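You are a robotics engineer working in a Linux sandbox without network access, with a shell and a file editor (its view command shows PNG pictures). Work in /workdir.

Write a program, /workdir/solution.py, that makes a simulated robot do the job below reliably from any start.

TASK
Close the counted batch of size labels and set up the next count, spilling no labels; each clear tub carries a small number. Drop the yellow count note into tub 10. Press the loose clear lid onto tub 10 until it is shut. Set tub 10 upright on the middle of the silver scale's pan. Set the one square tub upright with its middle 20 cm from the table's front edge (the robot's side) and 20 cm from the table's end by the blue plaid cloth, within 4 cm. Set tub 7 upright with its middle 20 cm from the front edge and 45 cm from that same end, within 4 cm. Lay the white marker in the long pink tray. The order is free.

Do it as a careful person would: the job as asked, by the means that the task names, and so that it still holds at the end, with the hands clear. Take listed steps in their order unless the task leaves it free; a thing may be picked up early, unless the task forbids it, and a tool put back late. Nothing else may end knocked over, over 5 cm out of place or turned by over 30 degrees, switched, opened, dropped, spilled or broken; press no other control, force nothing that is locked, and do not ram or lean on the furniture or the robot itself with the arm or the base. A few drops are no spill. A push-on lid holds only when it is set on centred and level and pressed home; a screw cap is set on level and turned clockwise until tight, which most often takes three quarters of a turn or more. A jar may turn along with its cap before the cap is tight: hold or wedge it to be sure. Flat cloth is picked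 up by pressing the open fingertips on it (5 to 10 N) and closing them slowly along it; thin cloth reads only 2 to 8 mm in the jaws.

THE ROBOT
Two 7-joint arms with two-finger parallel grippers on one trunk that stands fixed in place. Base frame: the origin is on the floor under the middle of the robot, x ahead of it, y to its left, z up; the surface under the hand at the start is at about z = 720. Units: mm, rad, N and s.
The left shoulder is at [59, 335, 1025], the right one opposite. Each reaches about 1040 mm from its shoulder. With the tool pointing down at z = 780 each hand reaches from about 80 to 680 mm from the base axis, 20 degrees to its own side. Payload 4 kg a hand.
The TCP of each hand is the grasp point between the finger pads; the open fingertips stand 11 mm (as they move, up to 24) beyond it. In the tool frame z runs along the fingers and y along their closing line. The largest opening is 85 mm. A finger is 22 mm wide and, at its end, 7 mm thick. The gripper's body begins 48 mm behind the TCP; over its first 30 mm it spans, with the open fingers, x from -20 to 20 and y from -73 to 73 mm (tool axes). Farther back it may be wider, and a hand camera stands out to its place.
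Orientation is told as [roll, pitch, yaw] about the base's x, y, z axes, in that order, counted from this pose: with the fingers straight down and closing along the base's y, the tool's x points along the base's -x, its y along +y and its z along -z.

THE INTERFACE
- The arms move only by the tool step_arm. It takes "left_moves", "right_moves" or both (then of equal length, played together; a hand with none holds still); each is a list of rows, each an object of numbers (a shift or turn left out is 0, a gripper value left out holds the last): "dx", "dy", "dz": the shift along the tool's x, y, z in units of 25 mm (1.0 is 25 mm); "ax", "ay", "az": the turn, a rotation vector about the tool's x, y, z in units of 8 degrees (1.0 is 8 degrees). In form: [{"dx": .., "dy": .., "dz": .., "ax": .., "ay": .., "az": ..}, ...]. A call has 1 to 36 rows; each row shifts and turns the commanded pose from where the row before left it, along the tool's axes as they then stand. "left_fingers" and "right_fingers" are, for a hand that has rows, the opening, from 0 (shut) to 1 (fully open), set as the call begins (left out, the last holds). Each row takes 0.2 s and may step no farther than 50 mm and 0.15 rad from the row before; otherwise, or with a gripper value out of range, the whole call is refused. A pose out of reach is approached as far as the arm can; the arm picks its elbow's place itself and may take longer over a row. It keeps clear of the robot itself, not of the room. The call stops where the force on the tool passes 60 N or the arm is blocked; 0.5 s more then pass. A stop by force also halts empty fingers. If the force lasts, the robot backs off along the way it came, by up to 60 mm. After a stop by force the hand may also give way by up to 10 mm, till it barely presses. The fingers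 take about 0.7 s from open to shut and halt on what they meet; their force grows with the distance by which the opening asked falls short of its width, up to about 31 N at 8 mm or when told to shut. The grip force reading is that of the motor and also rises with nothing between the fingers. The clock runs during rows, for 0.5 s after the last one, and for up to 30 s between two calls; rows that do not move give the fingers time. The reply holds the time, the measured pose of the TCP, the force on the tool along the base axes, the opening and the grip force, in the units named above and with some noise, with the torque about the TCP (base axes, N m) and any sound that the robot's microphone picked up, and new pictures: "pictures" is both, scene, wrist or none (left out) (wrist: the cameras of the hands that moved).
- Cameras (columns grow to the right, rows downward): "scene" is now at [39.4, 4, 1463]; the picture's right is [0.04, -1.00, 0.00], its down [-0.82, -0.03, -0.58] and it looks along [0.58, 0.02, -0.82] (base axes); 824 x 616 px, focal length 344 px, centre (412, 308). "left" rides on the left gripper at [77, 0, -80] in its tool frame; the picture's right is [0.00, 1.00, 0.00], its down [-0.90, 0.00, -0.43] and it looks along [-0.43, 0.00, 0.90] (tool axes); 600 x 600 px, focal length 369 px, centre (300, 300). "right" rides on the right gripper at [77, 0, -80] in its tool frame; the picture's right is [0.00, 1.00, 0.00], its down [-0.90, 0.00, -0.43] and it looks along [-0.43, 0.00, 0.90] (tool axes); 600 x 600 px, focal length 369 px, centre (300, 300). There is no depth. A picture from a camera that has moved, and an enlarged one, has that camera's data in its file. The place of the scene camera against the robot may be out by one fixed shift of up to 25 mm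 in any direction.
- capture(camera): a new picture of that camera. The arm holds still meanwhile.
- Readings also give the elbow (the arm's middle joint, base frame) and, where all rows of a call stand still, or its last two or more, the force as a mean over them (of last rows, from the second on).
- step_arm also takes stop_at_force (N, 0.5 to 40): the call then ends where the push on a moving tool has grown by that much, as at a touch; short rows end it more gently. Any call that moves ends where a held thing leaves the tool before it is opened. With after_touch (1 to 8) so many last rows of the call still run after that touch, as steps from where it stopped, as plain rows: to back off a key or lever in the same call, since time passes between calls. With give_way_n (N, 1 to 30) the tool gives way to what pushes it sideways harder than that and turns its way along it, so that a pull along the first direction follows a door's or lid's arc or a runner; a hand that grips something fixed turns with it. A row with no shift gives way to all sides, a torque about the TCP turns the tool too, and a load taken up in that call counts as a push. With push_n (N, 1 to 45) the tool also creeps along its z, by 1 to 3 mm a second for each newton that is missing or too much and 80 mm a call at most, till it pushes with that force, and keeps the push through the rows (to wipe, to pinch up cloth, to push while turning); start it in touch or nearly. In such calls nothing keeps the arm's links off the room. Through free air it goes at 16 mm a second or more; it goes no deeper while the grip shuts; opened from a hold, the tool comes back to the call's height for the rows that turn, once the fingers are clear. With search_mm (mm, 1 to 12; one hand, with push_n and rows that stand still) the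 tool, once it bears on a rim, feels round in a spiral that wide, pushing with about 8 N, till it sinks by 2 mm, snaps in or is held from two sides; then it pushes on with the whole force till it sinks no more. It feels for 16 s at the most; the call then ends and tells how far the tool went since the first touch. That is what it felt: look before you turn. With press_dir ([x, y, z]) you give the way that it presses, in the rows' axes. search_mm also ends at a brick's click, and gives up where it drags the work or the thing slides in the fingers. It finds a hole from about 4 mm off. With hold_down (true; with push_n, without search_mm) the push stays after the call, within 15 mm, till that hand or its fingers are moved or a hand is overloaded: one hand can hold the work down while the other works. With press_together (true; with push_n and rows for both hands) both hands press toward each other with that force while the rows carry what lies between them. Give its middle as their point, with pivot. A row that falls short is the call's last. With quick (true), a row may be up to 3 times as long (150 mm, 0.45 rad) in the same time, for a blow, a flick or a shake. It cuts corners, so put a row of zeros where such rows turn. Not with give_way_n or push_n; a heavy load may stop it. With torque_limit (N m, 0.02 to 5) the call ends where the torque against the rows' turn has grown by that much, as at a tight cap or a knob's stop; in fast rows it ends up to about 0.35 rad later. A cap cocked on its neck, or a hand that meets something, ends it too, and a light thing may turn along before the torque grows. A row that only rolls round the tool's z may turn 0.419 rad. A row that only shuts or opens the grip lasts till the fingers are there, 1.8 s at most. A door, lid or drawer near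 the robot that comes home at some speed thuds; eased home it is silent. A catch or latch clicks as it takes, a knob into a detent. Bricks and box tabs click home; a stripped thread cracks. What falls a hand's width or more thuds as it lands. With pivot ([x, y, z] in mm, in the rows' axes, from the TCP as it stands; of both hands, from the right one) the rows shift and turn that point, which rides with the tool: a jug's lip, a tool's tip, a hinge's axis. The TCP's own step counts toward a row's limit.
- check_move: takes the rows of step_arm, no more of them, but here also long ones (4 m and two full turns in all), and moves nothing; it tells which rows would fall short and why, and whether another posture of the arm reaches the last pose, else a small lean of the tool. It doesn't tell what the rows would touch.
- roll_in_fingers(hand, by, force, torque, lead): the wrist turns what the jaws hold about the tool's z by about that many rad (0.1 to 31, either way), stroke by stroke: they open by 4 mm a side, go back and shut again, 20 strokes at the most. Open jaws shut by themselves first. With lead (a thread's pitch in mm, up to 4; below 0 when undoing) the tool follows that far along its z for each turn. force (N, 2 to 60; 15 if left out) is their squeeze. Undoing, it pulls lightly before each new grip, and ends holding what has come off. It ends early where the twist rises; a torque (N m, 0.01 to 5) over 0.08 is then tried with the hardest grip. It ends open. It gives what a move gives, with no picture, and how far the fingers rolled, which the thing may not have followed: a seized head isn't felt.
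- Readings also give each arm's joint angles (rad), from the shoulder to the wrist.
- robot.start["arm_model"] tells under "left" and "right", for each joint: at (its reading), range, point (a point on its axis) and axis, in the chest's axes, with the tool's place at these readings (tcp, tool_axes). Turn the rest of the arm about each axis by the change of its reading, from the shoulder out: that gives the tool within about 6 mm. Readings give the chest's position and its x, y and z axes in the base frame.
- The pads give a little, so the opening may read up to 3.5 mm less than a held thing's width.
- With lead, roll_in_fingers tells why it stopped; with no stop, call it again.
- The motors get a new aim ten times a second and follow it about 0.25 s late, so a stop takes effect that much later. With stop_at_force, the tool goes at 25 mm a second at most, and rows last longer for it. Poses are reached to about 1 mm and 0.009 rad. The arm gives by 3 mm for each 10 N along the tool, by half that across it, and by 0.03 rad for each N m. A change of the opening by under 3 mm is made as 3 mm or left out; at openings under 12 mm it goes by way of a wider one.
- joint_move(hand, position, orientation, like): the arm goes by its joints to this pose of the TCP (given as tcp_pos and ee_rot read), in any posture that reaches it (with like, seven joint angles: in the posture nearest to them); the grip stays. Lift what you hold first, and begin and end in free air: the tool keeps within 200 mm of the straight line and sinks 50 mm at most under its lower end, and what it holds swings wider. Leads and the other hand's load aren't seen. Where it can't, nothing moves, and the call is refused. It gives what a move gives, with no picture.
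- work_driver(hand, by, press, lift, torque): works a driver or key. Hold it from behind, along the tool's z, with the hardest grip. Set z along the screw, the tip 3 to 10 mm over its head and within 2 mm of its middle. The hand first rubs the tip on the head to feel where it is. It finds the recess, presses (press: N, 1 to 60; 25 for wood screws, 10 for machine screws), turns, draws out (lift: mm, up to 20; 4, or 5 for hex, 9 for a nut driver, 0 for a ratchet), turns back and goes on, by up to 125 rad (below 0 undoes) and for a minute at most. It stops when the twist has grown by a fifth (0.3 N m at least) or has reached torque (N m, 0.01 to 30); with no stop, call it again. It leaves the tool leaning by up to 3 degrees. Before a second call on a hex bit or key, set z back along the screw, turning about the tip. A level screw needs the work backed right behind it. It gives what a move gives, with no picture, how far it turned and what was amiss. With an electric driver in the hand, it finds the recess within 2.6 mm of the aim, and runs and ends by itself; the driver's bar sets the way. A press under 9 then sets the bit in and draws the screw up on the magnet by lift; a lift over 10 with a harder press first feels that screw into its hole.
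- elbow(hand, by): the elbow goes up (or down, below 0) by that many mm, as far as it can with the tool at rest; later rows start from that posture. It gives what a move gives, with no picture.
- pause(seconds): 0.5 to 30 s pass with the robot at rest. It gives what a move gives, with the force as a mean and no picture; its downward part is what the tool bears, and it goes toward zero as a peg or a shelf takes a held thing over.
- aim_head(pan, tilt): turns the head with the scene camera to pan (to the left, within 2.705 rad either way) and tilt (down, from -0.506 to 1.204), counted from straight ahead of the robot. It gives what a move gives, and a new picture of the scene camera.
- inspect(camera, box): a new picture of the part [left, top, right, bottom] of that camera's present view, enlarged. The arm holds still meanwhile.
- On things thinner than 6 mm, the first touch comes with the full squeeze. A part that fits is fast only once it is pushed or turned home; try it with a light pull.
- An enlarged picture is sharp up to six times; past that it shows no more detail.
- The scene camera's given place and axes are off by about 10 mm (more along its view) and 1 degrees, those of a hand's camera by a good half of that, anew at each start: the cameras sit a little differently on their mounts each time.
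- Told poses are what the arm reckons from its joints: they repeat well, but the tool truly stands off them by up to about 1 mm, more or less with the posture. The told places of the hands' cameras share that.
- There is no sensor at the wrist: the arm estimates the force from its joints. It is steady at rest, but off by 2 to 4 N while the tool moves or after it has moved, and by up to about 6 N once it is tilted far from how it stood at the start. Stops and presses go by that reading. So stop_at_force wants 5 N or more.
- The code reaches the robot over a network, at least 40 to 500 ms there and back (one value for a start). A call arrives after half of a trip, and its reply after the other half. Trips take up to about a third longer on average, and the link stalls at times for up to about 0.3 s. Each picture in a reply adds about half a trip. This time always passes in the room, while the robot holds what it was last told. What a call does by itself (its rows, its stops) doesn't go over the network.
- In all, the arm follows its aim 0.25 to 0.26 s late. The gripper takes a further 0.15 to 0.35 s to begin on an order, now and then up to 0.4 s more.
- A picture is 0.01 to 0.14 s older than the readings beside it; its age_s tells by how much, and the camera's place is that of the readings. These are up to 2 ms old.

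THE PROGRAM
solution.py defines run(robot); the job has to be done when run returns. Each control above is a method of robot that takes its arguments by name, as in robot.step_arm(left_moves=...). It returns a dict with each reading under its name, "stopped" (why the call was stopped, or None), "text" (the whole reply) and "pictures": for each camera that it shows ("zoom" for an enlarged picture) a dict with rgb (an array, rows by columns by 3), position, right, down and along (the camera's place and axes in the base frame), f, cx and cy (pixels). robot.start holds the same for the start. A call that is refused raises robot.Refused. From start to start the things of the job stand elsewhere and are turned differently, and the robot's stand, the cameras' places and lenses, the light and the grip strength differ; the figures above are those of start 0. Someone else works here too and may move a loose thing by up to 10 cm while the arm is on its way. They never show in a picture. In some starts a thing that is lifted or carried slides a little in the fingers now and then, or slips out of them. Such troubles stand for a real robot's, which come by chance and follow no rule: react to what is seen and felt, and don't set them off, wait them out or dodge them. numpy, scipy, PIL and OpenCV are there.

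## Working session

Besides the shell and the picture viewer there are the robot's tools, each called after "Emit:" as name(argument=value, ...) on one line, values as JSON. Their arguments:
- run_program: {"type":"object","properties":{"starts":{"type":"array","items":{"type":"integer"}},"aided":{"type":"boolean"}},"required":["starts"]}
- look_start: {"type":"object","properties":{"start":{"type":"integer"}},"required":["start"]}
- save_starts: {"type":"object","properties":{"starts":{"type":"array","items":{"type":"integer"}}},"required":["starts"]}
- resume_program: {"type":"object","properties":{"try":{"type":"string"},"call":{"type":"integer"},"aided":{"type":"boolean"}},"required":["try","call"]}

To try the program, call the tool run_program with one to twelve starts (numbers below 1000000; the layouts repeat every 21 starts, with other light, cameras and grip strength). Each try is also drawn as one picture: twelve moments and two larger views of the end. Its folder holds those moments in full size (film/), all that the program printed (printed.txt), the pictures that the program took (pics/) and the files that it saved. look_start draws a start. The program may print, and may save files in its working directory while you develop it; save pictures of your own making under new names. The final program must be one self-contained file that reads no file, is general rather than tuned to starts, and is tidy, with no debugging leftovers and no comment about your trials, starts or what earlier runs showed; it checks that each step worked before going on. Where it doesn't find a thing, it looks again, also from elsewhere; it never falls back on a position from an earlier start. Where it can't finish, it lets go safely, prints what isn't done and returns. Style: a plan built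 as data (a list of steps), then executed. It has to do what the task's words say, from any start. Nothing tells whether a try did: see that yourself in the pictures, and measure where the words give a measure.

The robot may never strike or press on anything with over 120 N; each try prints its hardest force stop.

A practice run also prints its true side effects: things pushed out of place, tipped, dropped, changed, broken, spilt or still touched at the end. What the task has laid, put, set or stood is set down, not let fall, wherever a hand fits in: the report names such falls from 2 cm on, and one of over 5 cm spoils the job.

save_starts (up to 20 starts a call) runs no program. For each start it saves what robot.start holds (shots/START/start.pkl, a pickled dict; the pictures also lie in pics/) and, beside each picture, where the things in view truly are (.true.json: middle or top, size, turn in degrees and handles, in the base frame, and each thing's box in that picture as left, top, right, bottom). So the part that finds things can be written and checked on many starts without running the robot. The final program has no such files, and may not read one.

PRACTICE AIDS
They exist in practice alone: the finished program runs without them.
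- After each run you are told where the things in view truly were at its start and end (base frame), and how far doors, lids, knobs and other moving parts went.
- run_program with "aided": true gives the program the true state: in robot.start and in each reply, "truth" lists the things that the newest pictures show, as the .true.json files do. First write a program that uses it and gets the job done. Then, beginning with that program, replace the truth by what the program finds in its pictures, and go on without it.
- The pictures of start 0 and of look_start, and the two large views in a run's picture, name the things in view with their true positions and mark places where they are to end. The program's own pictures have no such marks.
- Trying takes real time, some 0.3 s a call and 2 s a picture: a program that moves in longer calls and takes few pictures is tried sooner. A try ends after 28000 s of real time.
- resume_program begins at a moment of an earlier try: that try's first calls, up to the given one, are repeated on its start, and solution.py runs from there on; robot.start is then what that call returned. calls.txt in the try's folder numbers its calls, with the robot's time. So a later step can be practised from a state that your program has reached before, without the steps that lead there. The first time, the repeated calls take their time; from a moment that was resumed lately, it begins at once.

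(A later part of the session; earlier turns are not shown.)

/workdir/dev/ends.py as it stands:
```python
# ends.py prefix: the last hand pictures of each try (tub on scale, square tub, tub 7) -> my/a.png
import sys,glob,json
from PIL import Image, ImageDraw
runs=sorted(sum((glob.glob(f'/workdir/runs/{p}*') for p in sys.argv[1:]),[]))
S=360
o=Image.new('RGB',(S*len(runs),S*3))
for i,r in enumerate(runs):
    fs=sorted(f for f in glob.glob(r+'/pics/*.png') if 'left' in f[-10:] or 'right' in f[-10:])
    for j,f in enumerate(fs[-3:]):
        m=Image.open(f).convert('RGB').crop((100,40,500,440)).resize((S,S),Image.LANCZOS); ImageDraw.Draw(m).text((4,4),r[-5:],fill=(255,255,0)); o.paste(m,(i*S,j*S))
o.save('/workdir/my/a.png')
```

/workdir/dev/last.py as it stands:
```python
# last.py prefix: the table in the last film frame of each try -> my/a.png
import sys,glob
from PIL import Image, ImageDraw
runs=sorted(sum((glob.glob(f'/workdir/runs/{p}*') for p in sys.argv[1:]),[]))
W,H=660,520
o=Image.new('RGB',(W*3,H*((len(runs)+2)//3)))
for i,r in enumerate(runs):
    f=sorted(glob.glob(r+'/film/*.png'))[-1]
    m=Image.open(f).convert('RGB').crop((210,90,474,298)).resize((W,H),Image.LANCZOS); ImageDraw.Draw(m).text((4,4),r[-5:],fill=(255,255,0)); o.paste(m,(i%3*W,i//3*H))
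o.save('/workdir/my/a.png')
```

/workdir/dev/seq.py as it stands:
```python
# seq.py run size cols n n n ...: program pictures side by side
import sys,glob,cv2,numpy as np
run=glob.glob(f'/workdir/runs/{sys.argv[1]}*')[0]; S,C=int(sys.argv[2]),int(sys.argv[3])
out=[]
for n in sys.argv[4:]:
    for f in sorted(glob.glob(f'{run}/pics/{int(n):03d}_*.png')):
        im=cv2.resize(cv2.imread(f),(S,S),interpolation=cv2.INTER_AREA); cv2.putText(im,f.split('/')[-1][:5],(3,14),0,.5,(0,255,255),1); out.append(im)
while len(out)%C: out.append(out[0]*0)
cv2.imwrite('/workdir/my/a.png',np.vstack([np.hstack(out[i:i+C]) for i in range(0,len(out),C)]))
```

Emit:
run_program(starts=[28,168015,168007,168002,168012,168019], aided=false)

```text
start 28: the program ran to its end; ended at 623 s after 308 calls; force stops 0; side effects: none; picture: runs/120_start28/film.png
truly, at the start (base frame, mm): count note middle [490.0, 310.0, 721.0], its own corners [[461.0, 323.0, 722.0], [476.0, 282.0, 722.0], [519.0, 297.0, 720.0], [504.0, 338.0, 720.0]], 100% lying open; number 10 tub middle [380.0, 99.0, 749.0], turned -123.0 degrees; kitchen scale pan top [438.0, -250.0, 738.0], turned -90.0 degrees; marker pen middle [684.0, 58.0, 727.0], turned -37.0 degrees; pen tray top [575.0, -185.0, 724.0], turned -90.0 degrees; number 7 tub middle [778.0, -34.0, 742.0], turned -101.0 degrees; square number 8 tub middle [700.0, 256.0, 756.0], turned -90.0 degrees; xxxl size label middle [648.0, 293.0, 727.0], its own corners [[653.0, 306.0, 725.0], [639.0, 304.0, 725.0], [642.0, 280.0, 727.0], [656.0, 282.0, 728.0]], 100% lying open; xxxl size label middle [655.0, 286.0, 730.0], its own corners [[659.0, 272.0, 731.0], [668.0, 282.0, 733.0], [652.0, 299.0, 728.0], [642.0, 289.0, 728.0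]], 100% lying open; xxxl size label middle [664.0, 306.0, 728.0], its own corners [[653.0, 315.0, 727.0], [651.0, 301.0, 728.0], [674.0, 297.0, 729.0], [677.0, 310.0, 728.0]], 100% lying open; xxxl size label middle [650.0, 282.0, 726.0], its own corners [[662.0, 274.0, 726.0], [649.0, 269.0, 728.0], [639.0, 290.0, 725.0], [652.0, 296.0, 726.0]], 100% lying open; xxxl size label middle [663.0, 284.0, 729.0], its own corners [[672.0, 273.0, 729.0], [677.0, 287.0, 730.0], [654.0, 294.0, 728.0], [650.0, 280.0, 729.0]], 100% lying open; xxxl size label middle [676.0, 297.0, 730.0], its own corners [[690.0, 296.0, 730.0], [682.0, 284.0, 729.0], [662.0, 298.0, 731.0], [671.0, 310.0, 732.0]], 100% lying open; xxxl size label middle [668.0, 298.0, 726.0], its own corners [[656.0, 305.0, 726.0], [656.0, 291.0, 726.0], [680.0, 291.0, 726.0], [680.0, 305.0, 726.0]], 100% lying open; xxxl size label middle [650.0, 264.0, 729.0], its own corners [[659.0, 274.0, 730.0], [645.0, 277.0, 729.0], [641.0, 253.0, 728.0], [654.0, 251.0, 730.0]], 100% lying open; xxxl size label middle [681.0, 311.0, 729.0], its own corners [[669.0, 317.0, 729.0], [670.0, 303.0, 730.0], [693.0, 304.0, 729.0], [693.0, 318.0, 727.0]], 100% lying open
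truly, at the end (base frame, mm): count note middle [480.0, -229.0, 763.0], its own corners [[465.0, -211.0, 742.0], [504.0, -231.0, 743.0], [495.0, -249.0, 784.0], [455.0, -229.0, 783.0]], 55% lying open; number 10 tub middle [439.0, -249.0, 767.0], turned -92.0 degrees; kitchen scale pan top [438.0, -250.0, 738.0], turned -90.0 degrees; marker pen middle [572.0, -191.0, 731.0], turned 0.0 degrees; pen tray top [572.0, -185.0, 724.0], turned -90.0 degrees; number 7 tub middle [482.0, 104.0, 742.0], turned -100.0 degrees; square number 8 tub middle [482.0, 349.0, 756.0], turned -91.0 degrees; xxxl size label middle [447.0, 400.0, 728.0], its own corners [[437.0, 410.0, 726.0], [433.0, 396.0, 728.0], [457.0, 391.0, 729.0], [460.0, 404.0, 728.0]], 100% lying open; xxxl size label middle [465.0, 404.0, 729.0], its own corners [[452.0, 411.0, 729.0], [453.0, 397.0, 730.0], [477.0, 398.0, 728.0], [476.0, 412.0, 727.0]], 100% lying open; xxxl size label middle [460.0, 391.0, 730.0], its own corners [[474.0, 389.0, 730.0], [466.0, 378.0, 729.0], [446.0, 392.0, 731.0], [455.0, 403.0, 732.0]], 100% lying open; xxxl size label middle [430.0, 387.0, 727.0], its own corners [[435.0, 400.0, 725.0], [421.0, 398.0, 725.0], [425.0, 374.0, 727.0], [439.0, 377.0, 728.0]], 100% lying open; xxxl size label middle [436.0, 381.0, 730.0], its own corners [[440.0, 368.0, 731.0], [450.0, 378.0, 732.0], [433.0, 395.0, 728.0], [423.0, 385.0, 728.0]], 100% lying open; xxxl size label middle [483.0, 400.0, 730.0], its own corners [[495.0, 408.0, 729.0], [482.0, 414.0, 726.0], [472.0, 393.0, 731.0], [484.0, 387.0, 734.0]], 100% lying open; xxxl size label middle [446.0, 378.0, 729.0], its own corners [[455.0, 368.0, 729.0], [459.0, 381.0, 730.0], [437.0, 388.0, 728.0], [432.0, 375.0, 729.0]], 100%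 lying open; xxxl size label middle [433.0, 377.0, 726.0], its own corners [[444.0, 369.0, 726.0], [431.0, 363.0, 728.0], [422.0, 385.0, 725.0], [434.0, 391.0, 725.0]], 100% lying open; xxxl size label middle [469.0, 379.0, 731.0], its own corners [[455.0, 382.0, 731.0], [464.0, 392.0, 732.0], [483.0, 377.0, 730.0], [474.0, 366.0, 730.0]], 100% lying open
truly, parts that move: kitchen scale tare button slides from 0 (shut) to 2 (open) mm: -0 at the start, -0 to -0 on the way, -0 at the end
All steps are done.

start 168015: the program ran to its end; ended at 660 s after 316 calls; force stops 0; side effects: none; picture: runs/120_start168015/film.png
truly, at the start (base frame, mm): count note middle [540.0, 310.0, 721.0], its own corners [[511.0, 323.0, 722.0], [526.0, 282.0, 722.0], [569.0, 297.0, 720.0], [554.0, 338.0, 720.0]], 100% lying open; number 10 tub middle [456.0, 86.0, 749.0], turned -79.0 degrees; kitchen scale pan top [488.0, -250.0, 738.0], turned -90.0 degrees; marker pen middle [734.0, 58.0, 727.0], turned -37.0 degrees; pen tray top [625.0, -185.0, 724.0], turned -90.0 degrees; number 7 tub middle [828.0, -34.0, 742.0], turned -101.0 degrees; square number 8 tub middle [750.0, 256.0, 756.0], turned -90.0 degrees; tub lid middle [500.0, -70.0, 723.0], turned -90.0 degrees; kitchen scale middle [470.0, -250.0, 729.0], turned -90.0 degrees; long pink tray middle [625.0, -185.0, 725.0], turned -90.0 degrees; count slip middle [626.0, -3.0, 724.0], its own corners [[615.0, 5.0, 725.0], [620.0, -16.0, 725.0], [638.0, -12.0, 725.0], [633.0, 10.0, 725.0]], 100% lying open; kitchen scale tare button middle [384.0, -305.0, 739.0], slid to -0.0 (shut 0.0, open 2.0); tape tag middle [683.0, 10.0, 721.0], turned -72.0 degrees; filled mailing bag middle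 [720.0, -363.0, 765.0]; xxxl size label middle [692.0, 232.0, 728.0], its own corners [[699.0, 244.0, 730.0], [686.0, 243.0, 725.0], [685.0, 220.0, 726.0], [698.0, 220.0, 733.0]], 100% lying open; xxxl size label middle [700.0, 264.0, 729.0], its own corners [[709.0, 274.0, 730.0], [695.0, 277.0, 729.0], [691.0, 253.0, 728.0], [704.0, 251.0, 730.0]], 100% lying open
truly, at the end (base frame, mm): count note middle [475.0, -245.0, 751.0], its own corners [[505.0, -244.0, 762.0], [476.0, -214.0, 746.0], [444.0, -247.0, 742.0], [473.0, -276.0, 758.0]], 100% lying open; number 10 tub middle [487.0, -245.0, 767.0], turned -90.0 degrees; kitchen scale pan top [488.0, -250.0, 738.0], turned -90.0 degrees; marker pen middle [623.0, -189.0, 731.0], turned 0.0 degrees; pen tray top [620.0, -185.0, 724.0], turned -89.0 degrees; number 7 tub middle [530.0, 103.0, 742.0], turned -101.0 degrees; square number 8 tub middle [534.0, 349.0, 756.0], turned -90.0 degrees; xxxl size label middle [498.0, 399.0, 728.0], its own corners [[488.0, 408.0, 726.0], [485.0, 395.0, 728.0], [508.0, 390.0, 729.0], [511.0, 403.0, 728.0]], 100% lying open; xxxl size label middle [482.0, 386.0, 727.0], its own corners [[487.0, 399.0, 725.0], [473.0, 397.0, 725.0], [477.0, 373.0, 727.0], [490.0, 375.0, 728.0]], 100% lying open; xxxl size label middle [488.0, 380.0, 730.0], its own corners [[492.0, 367.0, 731.0], [501.0, 377.0, 732.0], [485.0, 393.0, 728.0], [475.0, 383.0, 728.0]], 100% lying open; xxxl size label middle [516.0, 404.0, 729.0], its own corners [[504.0, 410.0, 730.0], [504.0, 396.0, 730.0], [528.0, 397.0, 728.0], [527.0, 411.0, 727.0]], 100% lying open; xxxl size label middle [512.0, 390.0, 730.0], its own corners [[526.0, 388.0, 730.0], [518.0, 377.0, 729.0], [498.0, 391.0, 731.0], [506.0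, 402.0, 732.0]], 100% lying open; xxxl size label middle [503.0, 391.0, 726.0], its own corners [[491.0, 398.0, 726.0], [490.0, 384.0, 726.0], [514.0, 384.0, 726.0], [515.0, 398.0, 726.0]], 100% lying open; xxxl size label middle [485.0, 375.0, 726.0], its own corners [[496.0, 368.0, 726.0], [483.0, 362.0, 728.0], [473.0, 383.0, 725.0], [486.0, 389.0, 726.0]], 100% lying open; xxxl size label middle [497.0, 377.0, 729.0], its own corners [[507.0, 367.0, 729.0], [511.0, 380.0, 730.0], [488.0, 387.0, 728.0], [484.0, 374.0, 729.0]], 100% lying open; xxxl size label middle [501.0, 375.0, 728.0], its own corners [[488.0, 369.0, 729.0], [499.0, 361.0, 729.0], [513.0, 381.0, 729.0], [502.0, 389.0, 729.0]], 100% lying open
truly, parts that move: kitchen scale tare button slides from 0 (shut) to 2 (open) mm: -0 at the start, -0 to -0 on the way, -0 at the end
All steps are done.

start 168007: the program ran to its end; ended at 569 s after 309 calls; force stops 0; side effects: none; picture: runs/120_start168007/film.png
truly, at the start (base frame, mm): count note middle [490.0, 310.0, 721.0], its own corners [[461.0, 323.0, 722.0], [476.0, 282.0, 722.0], [519.0, 297.0, 720.0], [504.0, 338.0, 720.0]], 100% lying open; number 10 tub middle [380.0, 99.0, 749.0], turned -123.0 degrees; kitchen scale pan top [438.0, -250.0, 738.0], turned -90.0 degrees; marker pen middle [684.0, 58.0, 727.0], turned -37.0 degrees; pen tray top [575.0, -185.0, 724.0], turned -90.0 degrees; number 7 tub middle [778.0, -34.0, 742.0], turned -101.0 degrees; work table top [665.0, -300.0, 720.0], turned -90.0 degrees; square number 8 tub middle [700.0, 256.0, 756.0], turned -90.0 degrees; tub lid middle [450.0, -70.0, 723.0], turned -90.0 degrees; kitchen scale middle [420.0, -250.0, 729.0], turned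 -90.0 degrees; long pink tray middle [575.0, -185.0, 725.0], turned -90.0 degrees; count slip middle [576.0, -3.0, 724.0], its own corners [[565.0, 5.0, 725.0], [570.0, -16.0, 725.0], [588.0, -12.0, 725.0], [583.0, 10.0, 725.0]], 100% lying open; xxxl size label middle [650.0, 264.0, 729.0], its own corners [[659.0, 274.0, 730.0], [645.0, 277.0, 729.0], [641.0, 253.0, 728.0], [654.0, 251.0, 730.0]], 100% lying open; xxxl size label middle [648.0, 293.0, 727.0], its own corners [[653.0, 306.0, 725.0], [639.0, 304.0, 725.0], [642.0, 280.0, 727.0], [656.0, 282.0, 728.0]], 100% lying open; xxxl size label middle [642.0, 232.0, 728.0], its own corners [[649.0, 244.0, 730.0], [636.0, 243.0, 725.0], [635.0, 220.0, 726.0], [648.0, 220.0, 733.0]], 100% lying open; xxxl size label middle [655.0, 286.0, 730.0], its own corners [[659.0, 272.0, 731.0], [668.0, 282.0, 733.0], [652.0, 299.0, 728.0], [642.0, 289.0, 728.0]], 100% lying open
truly, at the end (base frame, mm): count note middle [489.0, -233.0, 764.0], its own corners [[510.0, -228.0, 787.0], [473.0, -207.0, 775.0], [466.0, -239.0, 742.0], [503.0, -259.0, 754.0]], 75% lying open; number 10 tub middle [439.0, -251.0, 767.0], turned -90.0 degrees; kitchen scale pan top [438.0, -250.0, 738.0], turned -90.0 degrees; marker pen middle [573.0, -190.0, 731.0], turned 0.0 degrees; pen tray top [573.0, -185.0, 724.0], turned -90.0 degrees; number 7 tub middle [483.0, 102.0, 742.0], turned -101.0 degrees; work table top [665.0, -300.0, 720.0], turned -90.0 degrees; square number 8 tub middle [483.0, 350.0, 756.0], turned -89.0 degrees; xxxl size label middle [448.0, 399.0, 728.0], its own corners [[438.0, 409.0, 726.0], [435.0, 395.0, 727.0], [458.0, 390.0, 729.0], [461.0, 404.0, 728.0]], 100% lying open; xxxl size label middle [466.0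, 404.0, 729.0], its own corners [[454.0, 411.0, 729.0], [454.0, 397.0, 730.0], [478.0, 398.0, 728.0], [478.0, 412.0, 727.0]], 100% lying open; xxxl size label middle [452.0, 395.0, 727.0], its own corners [[464.0, 389.0, 728.0], [452.0, 381.0, 727.0], [440.0, 402.0, 726.0], [451.0, 409.0, 726.0]], 100% lying open; xxxl size label middle [462.0, 391.0, 730.0], its own corners [[475.0, 389.0, 730.0], [467.0, 378.0, 729.0], [448.0, 392.0, 731.0], [456.0, 403.0, 732.0]], 100% lying open; xxxl size label middle [432.0, 386.0, 727.0], its own corners [[437.0, 399.0, 725.0], [423.0, 397.0, 726.0], [426.0, 373.0, 727.0], [440.0, 376.0, 728.0]], 100% lying open; xxxl size label middle [438.0, 380.0, 730.0], its own corners [[442.0, 367.0, 731.0], [452.0, 377.0, 732.0], [435.0, 393.0, 728.0], [425.0, 383.0, 728.0]], 100% lying open; xxxl size label middle [484.0, 401.0, 730.0], its own corners [[496.0, 408.0, 729.0], [484.0, 414.0, 727.0], [472.0, 393.0, 730.0], [484.0, 387.0, 733.0]], 100% lying open; xxxl size label middle [452.0, 392.0, 726.0], its own corners [[440.0, 399.0, 726.0], [440.0, 385.0, 726.0], [464.0, 384.0, 726.0], [464.0, 398.0, 726.0]], 100% lying open
truly, parts that move: kitchen scale tare button slides from 0 (shut) to 2 (open) mm: -0 at the start, -0 to -0 on the way, -0 at the end
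All steps are done.

start 168002: the program ran to its end; ended at 633 s after 307 calls; force stops 0; side effects: none; picture: runs/120_start168002/film.png
truly, at the start (base frame, mm): count note middle [540.0, 260.0, 721.0], its own corners [[511.0, 273.0, 722.0], [526.0, 232.0, 722.0], [569.0, 247.0, 720.0], [554.0, 288.0, 720.0]], 100% lying open; number 10 tub middle [502.0, 44.0, 749.0], turned 12.0 degrees; kitchen scale pan top [488.0, -300.0, 738.0], turned -90.0 degrees; marker pen middle [734.0, 8.0, 727.0], turned -37.0 degrees; pen tray top [616.0, -240.0, 724.0], turned -90.0 degrees; number 7 tub middle [828.0, -84.0, 742.0], turned -101.0 degrees; work table top [715.0, -350.0, 720.0], turned -90.0 degrees; square number 8 tub middle [750.0, 206.0, 756.0], turned -90.0 degrees; kitchen scale middle [470.0, -300.0, 729.0], turned -90.0 degrees; tub lid middle [500.0, -120.0, 723.0], turned -90.0 degrees; long pink tray middle [616.0, -240.0, 725.0], turned -90.0 degrees; kitchen scale tare button middle [384.0, -355.0, 739.0], slid to -0.0 (shut 0.0, open 2.0); count slip middle [616.0, -58.0, 724.0], its own corners [[604.0, -50.0, 725.0], [610.0, -71.0, 725.0], [627.0, -67.0, 725.0], [622.0, -45.0, 725.0]], 100% lying open; filled mailing bag middle [720.0, -413.0, 765.0]; tape tag middle [683.0, -40.0, 721.0], turned -72.0 degrees; xxxl size label middle [692.0, 182.0, 728.0], its own corners [[698.0, 194.0, 730.0], [686.0, 193.0, 725.0], [685.0, 170.0, 726.0], [698.0, 170.0, 733.0]], 100% lying open
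truly, at the end (base frame, mm): count note middle [461.0, -351.0, 764.0], its own corners [[475.0, -371.0, 785.0], [481.0, -363.0, 742.0], [449.0, -331.0, 743.0], [442.0, -339.0, 786.0]], 37% lying open; number 10 tub middle [487.0, -300.0, 767.0], turned 0.0 degrees; kitchen scale pan top [488.0, -300.0, 738.0], turned -90.0 degrees; marker pen middle [618.0, -243.0, 731.0], turned 1.0 degrees; pen tray top [616.0, -240.0, 724.0], turned -90.0 degrees; number 7 tub middle [530.0, 51.0, 742.0], turned -101.0 degrees; work table top [715.0, -350.0, 720.0], turned -90.0 degrees; square number 8 tub middle [533.0, 298.0, 756.0], turned -90.0 degrees; tub lid middle [487.0, -300.0, 795.0], turned -180.0 degrees; kitchen scale tare button middle [384.0, -355.0, 739.0], slid to -0.0 (shut 0.0, open 2.0); xxxl size label middle [497.0, 348.0, 728.0], its own corners [[487.0, 358.0, 726.0], [484.0, 344.0, 727.0], [507.0, 339.0, 730.0], [510.0, 353.0, 728.0]], 100% lying open; xxxl size label middle [528.0, 329.0, 751.0], its own corners [[514.0, 330.0, 750.0], [522.0, 341.0, 751.0], [542.0, 327.0, 752.0], [533.0, 316.0, 751.0]], 100% lying open; xxxl size label middle [515.0, 353.0, 729.0], its own corners [[503.0, 360.0, 729.0], [504.0, 346.0, 730.0], [527.0, 346.0, 729.0], [527.0, 360.0, 727.0]], 100% lying open; xxxl size label middle [481.0, 335.0, 727.0], its own corners [[486.0, 348.0, 725.0], [472.0, 346.0, 725.0], [476.0, 322.0, 727.0], [489.0, 325.0, 728.0]], 100% lying open; xxxl size label middle [501.0, 344.0, 727.0], its own corners [[513.0, 338.0, 728.0], [502.0, 330.0, 727.0], [489.0, 351.0, 726.0], [501.0, 358.0, 726.0]], 100% lying open; xxxl size label middle [487.0, 329.0, 730.0], its own corners [[491.0, 316.0, 731.0], [501.0, 326.0, 732.0], [484.0, 343.0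, 728.0], [474.0, 333.0, 728.0]], 100% lying open
truly, parts that move: kitchen scale tare button slides from 0 (shut) to 2 (open) mm: -0 at the start, -0 to -0 on the way, -0 at the end
All steps are done.

start 168012: the program ran to its end; ended at 576 s after 312 calls; force stops 0; side effects: none; picture: runs/120_start168012/film.png
truly, at the start (base frame, mm): count note middle [490.0, 260.0, 721.0], its own corners [[461.0, 273.0, 722.0], [476.0, 232.0, 722.0], [519.0, 247.0, 720.0], [504.0, 288.0, 720.0]], 100% lying open; number 10 tub middle [438.0, 46.0, 749.0], turned 71.0 degrees; kitchen scale pan top [438.0, -300.0, 738.0], turned -90.0 degrees; marker pen middle [684.0, 8.0, 727.0], turned -37.0 degrees; pen tray top [575.0, -235.0, 724.0], turned -90.0 degrees; number 7 tub middle [778.0, -84.0, 742.0], turned -101.0 degrees; square number 8 tub middle [700.0, 206.0, 756.0], turned -90.0 degrees; kitchen scale middle [420.0, -300.0, 729.0], turned -90.0 degrees; long pink tray middle [575.0, -235.0, 725.0], turned -90.0 degrees; tub lid middle [450.0, -120.0, 723.0], turned -90.0 degrees; kitchen scale tare button middle [334.0, -355.0, 739.0], slid to -0.0 (shut 0.0, open 2.0); filled mailing bag middle [670.0, -413.0, 765.0]; count slip middle [576.0, -53.0, 724.0], its own corners [[565.0, -45.0, 725.0], [570.0, -66.0, 725.0], [588.0, -62.0, 725.0], [583.0, -40.0, 725.0]], 100% lying open; xxxl size label middle [647.0, 243.0, 727.0], its own corners [[653.0, 256.0, 725.0], [639.0, 254.0, 725.0], [642.0, 230.0, 727.0], [656.0, 232.0, 728.0]], 100% lying open; xxxl size label middle [650.0, 214.0, 729.0], its own corners [[659.0, 224.0, 730.0], [645.0, 227.0, 729.0], [641.0, 203.0, 728.0], [654.0, 201.0, 730.0]], 100% lying open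; xxxl size label middle [655.0, 236.0, 730.0], its own corners [[659.0, 222.0, 731.0], [668.0, 232.0, 733.0], [652.0, 249.0, 728.0], [642.0, 239.0, 728.0]], 100% lying open
truly, at the end (base frame, mm): count note middle [395.0, -281.0, 743.0], its own corners [[373.0, -304.0, 744.0], [417.0, -304.0, 744.0], [417.0, -258.0, 743.0], [373.0, -258.0, 743.0]], 100% lying open; number 10 tub middle [438.0, -297.0, 767.0], turned 89.0 degrees; kitchen scale pan top [438.0, -300.0, 738.0], turned -90.0 degrees; marker pen middle [575.0, -236.0, 731.0], turned 0.0 degrees; pen tray top [573.0, -235.0, 724.0], turned -90.0 degrees; number 7 tub middle [481.0, 50.0, 742.0], turned -101.0 degrees; square number 8 tub middle [481.0, 298.0, 756.0], turned -90.0 degrees; tub lid middle [438.0, -297.0, 795.0], turned -90.0 degrees; kitchen scale tare button middle [334.0, -355.0, 739.0], slid to -0.0 (shut 0.0, open 2.0); xxxl size label middle [462.0, 351.0, 729.0], its own corners [[449.0, 357.0, 730.0], [450.0, 343.0, 730.0], [474.0, 345.0, 728.0], [473.0, 359.0, 728.0]], 100% lying open; xxxl size label middle [445.0, 347.0, 728.0], its own corners [[434.0, 356.0, 726.0], [431.0, 342.0, 728.0], [455.0, 338.0, 729.0], [458.0, 351.0, 729.0]], 100% lying open; xxxl size label middle [449.0, 343.0, 727.0], its own corners [[461.0, 336.0, 728.0], [449.0, 329.0, 727.0], [436.0, 349.0, 726.0], [448.0, 357.0, 726.0]], 100% lying open; xxxl size label middle [459.0, 340.0, 731.0], its own corners [[473.0, 339.0, 729.0], [465.0, 327.0, 729.0], [446.0, 341.0, 732.0], [454.0, 352.0, 732.0]], 100% lying open; xxxl size label middle [481.0, 347.0, 730.0], its own corners [[491.0, 357.0, 728.0], [477.0, 360.0, 726.0], [471.0, 337.0, 731.0], [485.0, 334.0, 734.0]], 100% lying open; xxxl size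 label middle [493.0, 350.0, 730.0], its own corners [[504.0, 358.0, 729.0], [506.0, 345.0, 734.0], [482.0, 342.0, 731.0], [481.0, 355.0, 726.0]], 100% lying open; xxxl size label middle [449.0, 339.0, 726.0], its own corners [[437.0, 346.0, 726.0], [437.0, 332.0, 726.0], [461.0, 332.0, 726.0], [461.0, 346.0, 726.0]], 100% lying open
truly, parts that move: kitchen scale tare button slides from 0 (shut) to 2 (open) mm: -0 at the start, -0 to -0 on the way, -0 at the end
All steps are done.

start 168019: the program ran to its end; ended at 713 s after 323 calls; force stops 0; side effects: none; picture: runs/120_start168019/film.png
truly, at the start (base frame, mm): count note middle [540.0, 310.0, 721.0], its own corners [[511.0, 323.0, 722.0], [526.0, 282.0, 722.0], [569.0, 297.0, 720.0], [554.0, 338.0, 720.0]], 100% lying open; number 10 tub middle [465.0, 86.0, 749.0], turned -118.0 degrees; kitchen scale pan top [488.0, -250.0, 738.0], turned -90.0 degrees; marker pen middle [734.0, 58.0, 727.0], turned -37.0 degrees; pen tray top [626.0, -185.0, 724.0], turned -90.0 degrees; number 7 tub middle [828.0, -34.0, 742.0], turned -101.0 degrees; square number 8 tub middle [749.0, 257.0, 756.0], turned -90.0 degrees; tub lid middle [500.0, -70.0, 723.0], turned -90.0 degrees; kitchen scale middle [470.0, -250.0, 729.0], turned -90.0 degrees; xxxl size label middle [692.0, 232.0, 728.0], its own corners [[698.0, 244.0, 730.0], [686.0, 244.0, 725.0], [685.0, 220.0, 726.0], [698.0, 220.0, 733.0]], 100% lying open; xxxl size label middle [698.0, 224.0, 729.0], its own corners [[694.0, 237.0, 727.0], [707.0, 235.0, 731.0], [703.0, 211.0, 731.0], [690.0, 213.0, 728.0]], 100% lying open; xxxl size label middle [700.0, 264.0, 729.0], its own corners [[709.0, 274.0, 730.0],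 [695.0, 277.0, 729.0], [691.0, 253.0, 728.0], [704.0, 251.0, 730.0]], 100% lying open; xxl size label middle [701.0, 248.0, 727.0], its own corners [[703.0, 234.0, 726.0], [690.0, 240.0, 725.0], [699.0, 262.0, 728.0], [712.0, 256.0, 728.0]], 100% lying open; kitchen scale tare button middle [384.0, -305.0, 739.0], slid to -0.0 (shut 0.0, open 2.0); xxxl size label middle [707.0, 258.0, 731.0], its own corners [[699.0, 247.0, 732.0], [693.0, 260.0, 732.0], [715.0, 269.0, 730.0], [721.0, 256.0, 730.0]], 100% lying open; xxxl size label middle [706.0, 215.0, 727.0], its own corners [[715.0, 226.0, 728.0], [702.0, 228.0, 726.0], [697.0, 205.0, 726.0], [710.0, 202.0, 727.0]], 100% lying open
truly, at the end (base frame, mm): count note middle [451.0, -235.0, 755.0], its own corners [[446.0, -204.0, 750.0], [480.0, -227.0, 767.0], [457.0, -266.0, 758.0], [423.0, -242.0, 742.0]], 100% lying open; number 10 tub middle [488.0, -244.0, 767.0], turned -91.0 degrees; kitchen scale pan top [488.0, -250.0, 738.0], turned -90.0 degrees; marker pen middle [628.0, -191.0, 731.0], turned 0.0 degrees; pen tray top [625.0, -185.0, 724.0], turned -90.0 degrees; number 7 tub middle [532.0, 105.0, 742.0], turned -100.0 degrees; square number 8 tub middle [533.0, 348.0, 756.0], turned -90.0 degrees; xxxl size label middle [497.0, 398.0, 728.0], its own corners [[487.0, 407.0, 726.0], [484.0, 394.0, 728.0], [508.0, 389.0, 729.0], [511.0, 403.0, 728.0]], 100% lying open; xxxl size label middle [487.0, 379.0, 730.0], its own corners [[491.0, 366.0, 731.0], [501.0, 376.0, 732.0], [484.0, 393.0, 728.0], [474.0, 383.0, 728.0]], 100% lying open; xxxl size label middle [515.0, 403.0, 729.0], its own corners [[503.0, 409.0, 729.0], [504.0, 395.0, 730.0], [527.0, 397.0, 728.0], [527.0, 411.0, 727.0]],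 100% lying open; xxxl size label middle [511.0, 389.0, 730.0], its own corners [[525.0, 388.0, 730.0], [517.0, 376.0, 729.0], [497.0, 390.0, 731.0], [505.0, 401.0, 732.0]], 100% lying open; xxxl size label middle [533.0, 399.0, 730.0], its own corners [[545.0, 406.0, 729.0], [533.0, 413.0, 726.0], [522.0, 392.0, 730.0], [534.0, 386.0, 733.0]], 100% lying open; xxxl size label middle [520.0, 378.0, 731.0], its own corners [[506.0, 380.0, 731.0], [515.0, 390.0, 732.0], [534.0, 375.0, 730.0], [525.0, 365.0, 730.0]], 100% lying open; xxxl size label middle [483.0, 356.0, 729.0], its own corners [[492.0, 366.0, 730.0], [478.0, 369.0, 728.0], [474.0, 345.0, 728.0], [487.0, 343.0, 731.0]], 100% lying open; xxxl size label middle [492.0, 350.0, 731.0], its own corners [[484.0, 339.0, 732.0], [478.0, 352.0, 731.0], [500.0, 361.0, 730.0], [506.0, 348.0, 730.0]], 100% lying open; xxxl size label middle [510.0, 363.0, 729.0], its own corners [[513.0, 376.0, 730.0], [500.0, 372.0, 732.0], [507.0, 349.0, 729.0], [520.0, 353.0, 727.0]], 100% lying open
truly, parts that move: kitchen scale tare button slides from 0 (shut) to 2 (open) mm: -0 at the start, -0 to -0 on the way, -0 at the end
All steps are done.
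```

```bash
cd /workdir; cat dev/loose.py | head -5; python3 dev/loose.py 120 2>/dev/null; cp my/a.png my/b.png; python3 dev/last.py 120 2>/dev/null; cp my/a.png my/c.png; python3 dev/ends.py 120 2>/dev/null; tail -n 3 runs/120_*/printed.txt
```

```text
# loose.py prefix...: dark label-sized blobs lying on bare wood, by table position and first picture
import sys,glob,json,cv2,numpy as np
from multiprocessing import Pool
def scan(run):
    hits=[]
6 runs 3 blobs
==> runs/120_start168002/printed.txt <==
All steps are done.

==> runs/120_start168007/printed.txt <==
All steps are done.

==> runs/120_start168012/printed.txt <==
All steps are done.

==> runs/120_start168015/printed.txt <==
All steps are done.

==> runs/120_start168019/printed.txt <==
All steps are done.

==> runs/120_start28/printed.txt <==
All steps are done.
```

View /workdir/my/a.png

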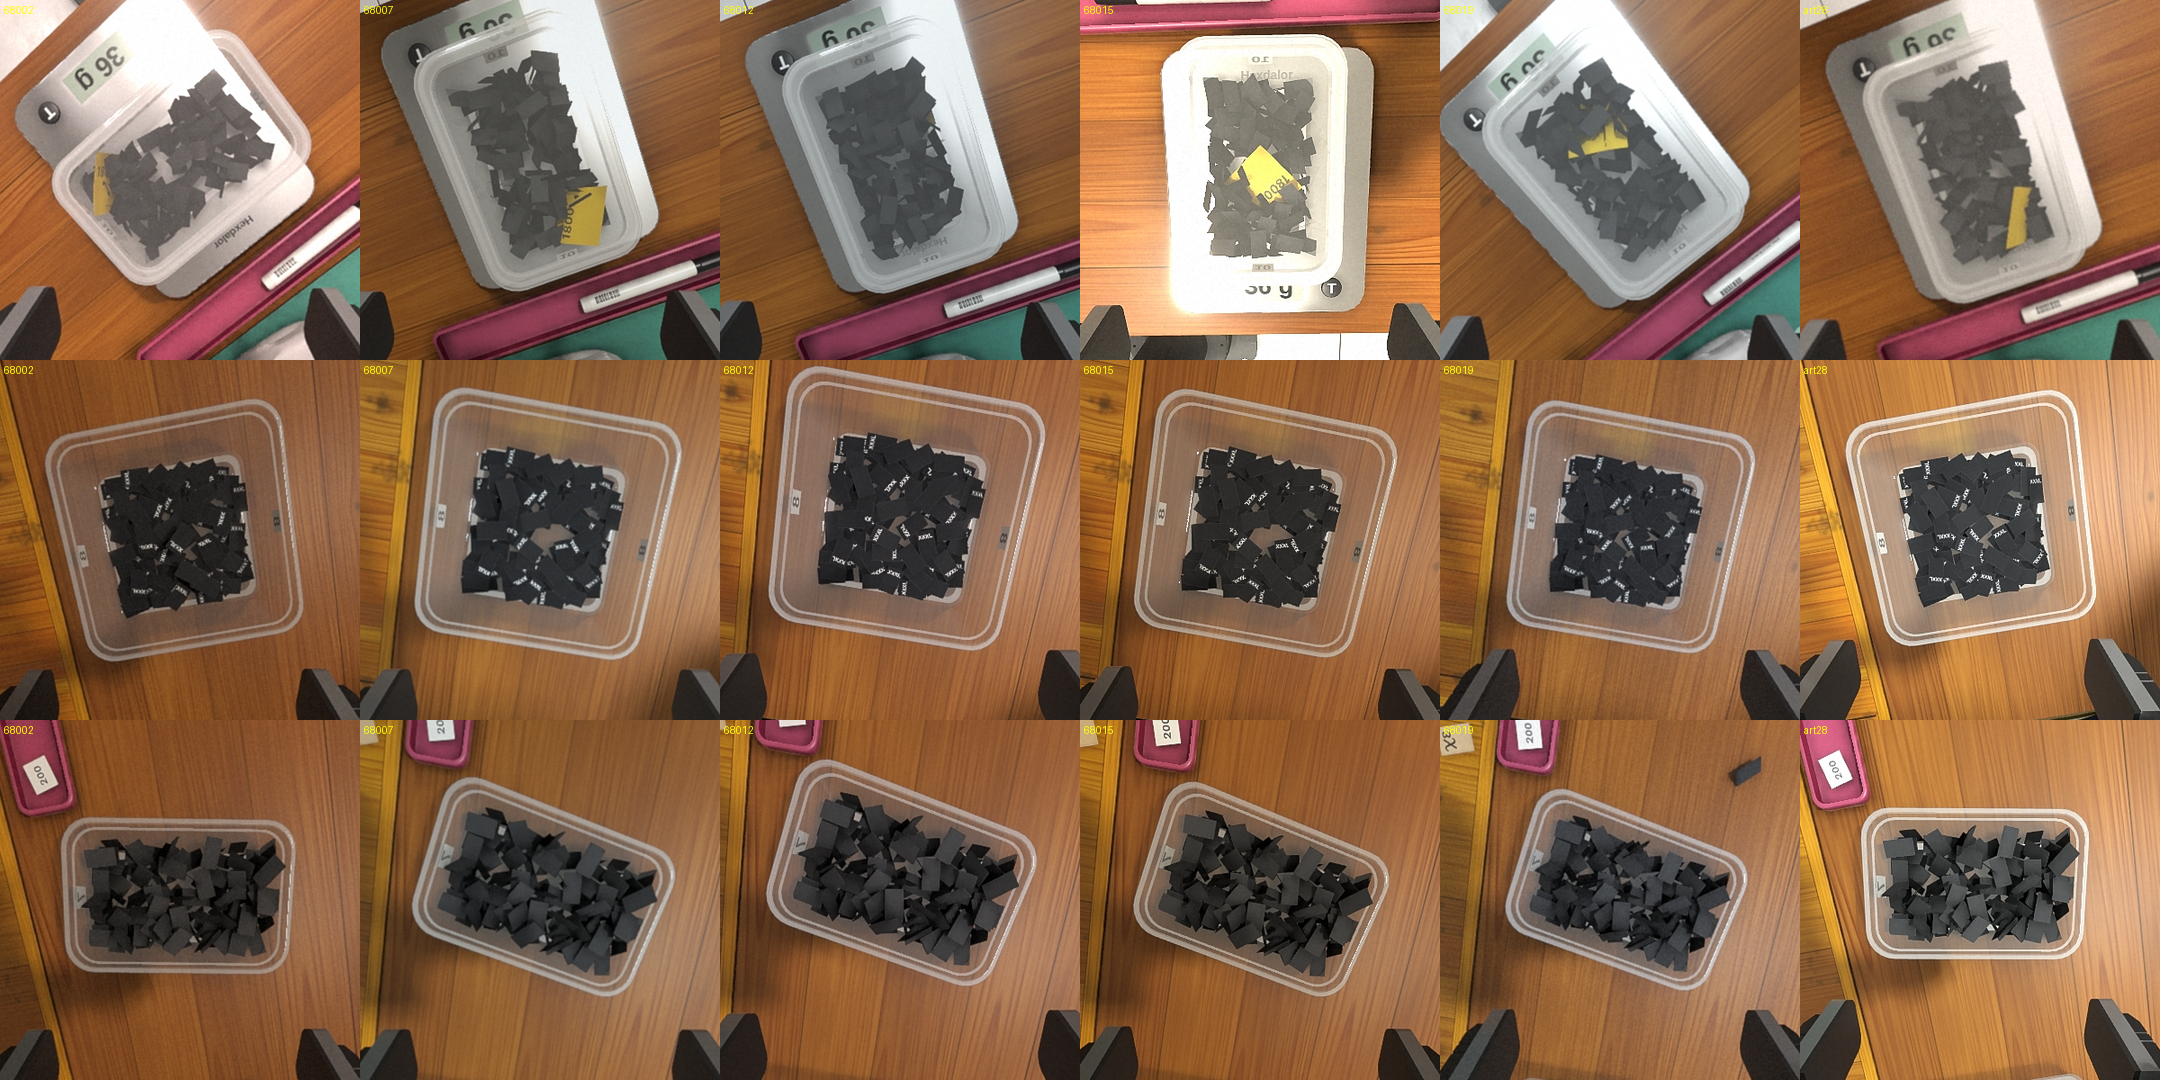

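View /workdir/my/c.png

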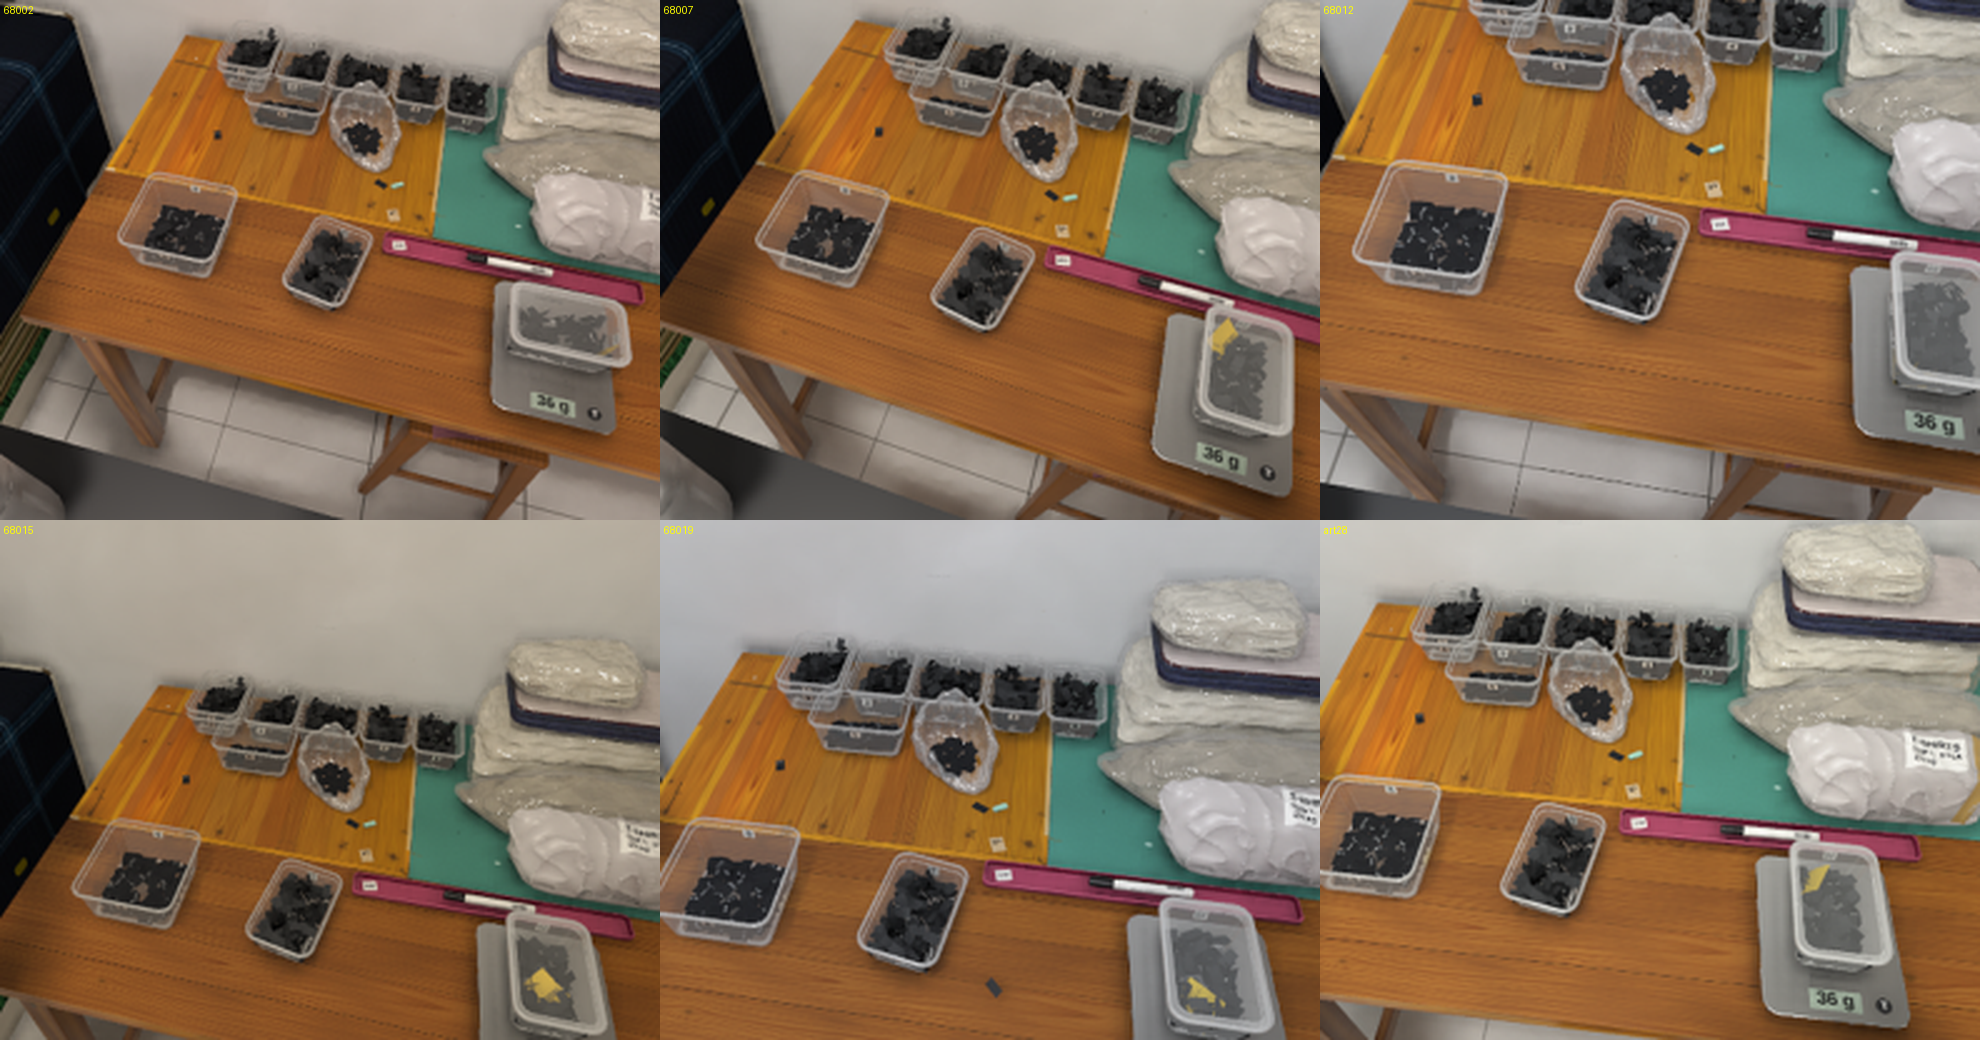

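```bash
cd /workdir; ls runs/120_start168019/pics/*.png | xargs -n1 basename | tr '\n' ' ' | sed 's/.png//g'; python3 dev/seq.py 120_start168019 250 8 $(ls runs/120_start168019/pics/*.png | xargs -n1 basename | cut -c1-3 | sed 's/^0*//' | awk '$1>128' | head -32)
```

```text
000_left 000_right 000_scene 005_left 009_left 013_left 017_left 020_left 023_left 027_right 031_right 035_right 039_right 042_right 045_right 048_right 051_right 060_left 082_right 085_right 090_left 092_left 093_zoom 097_left 103_left 114_left 129_left 137_left 139_left 142_left 144_left 146_left 152_left 155_left 158_left 161_left 167_right 179_right 192_right 194_right 196_right 198_right 201_right 207_left 210_left 223_left 225_left 228_left 230_left 232_left 240_right 244_left 248_right 265_right 268_right 270_right 272_right 274_right 276_right 278_right 281_right 283_right 285_right 289_right 291_right 294_left 298_left 313_left 317_left 320_left 321_zoom 326_right 344_left 348_right 352_right 356_right 358_right 361_left 364_left 
```

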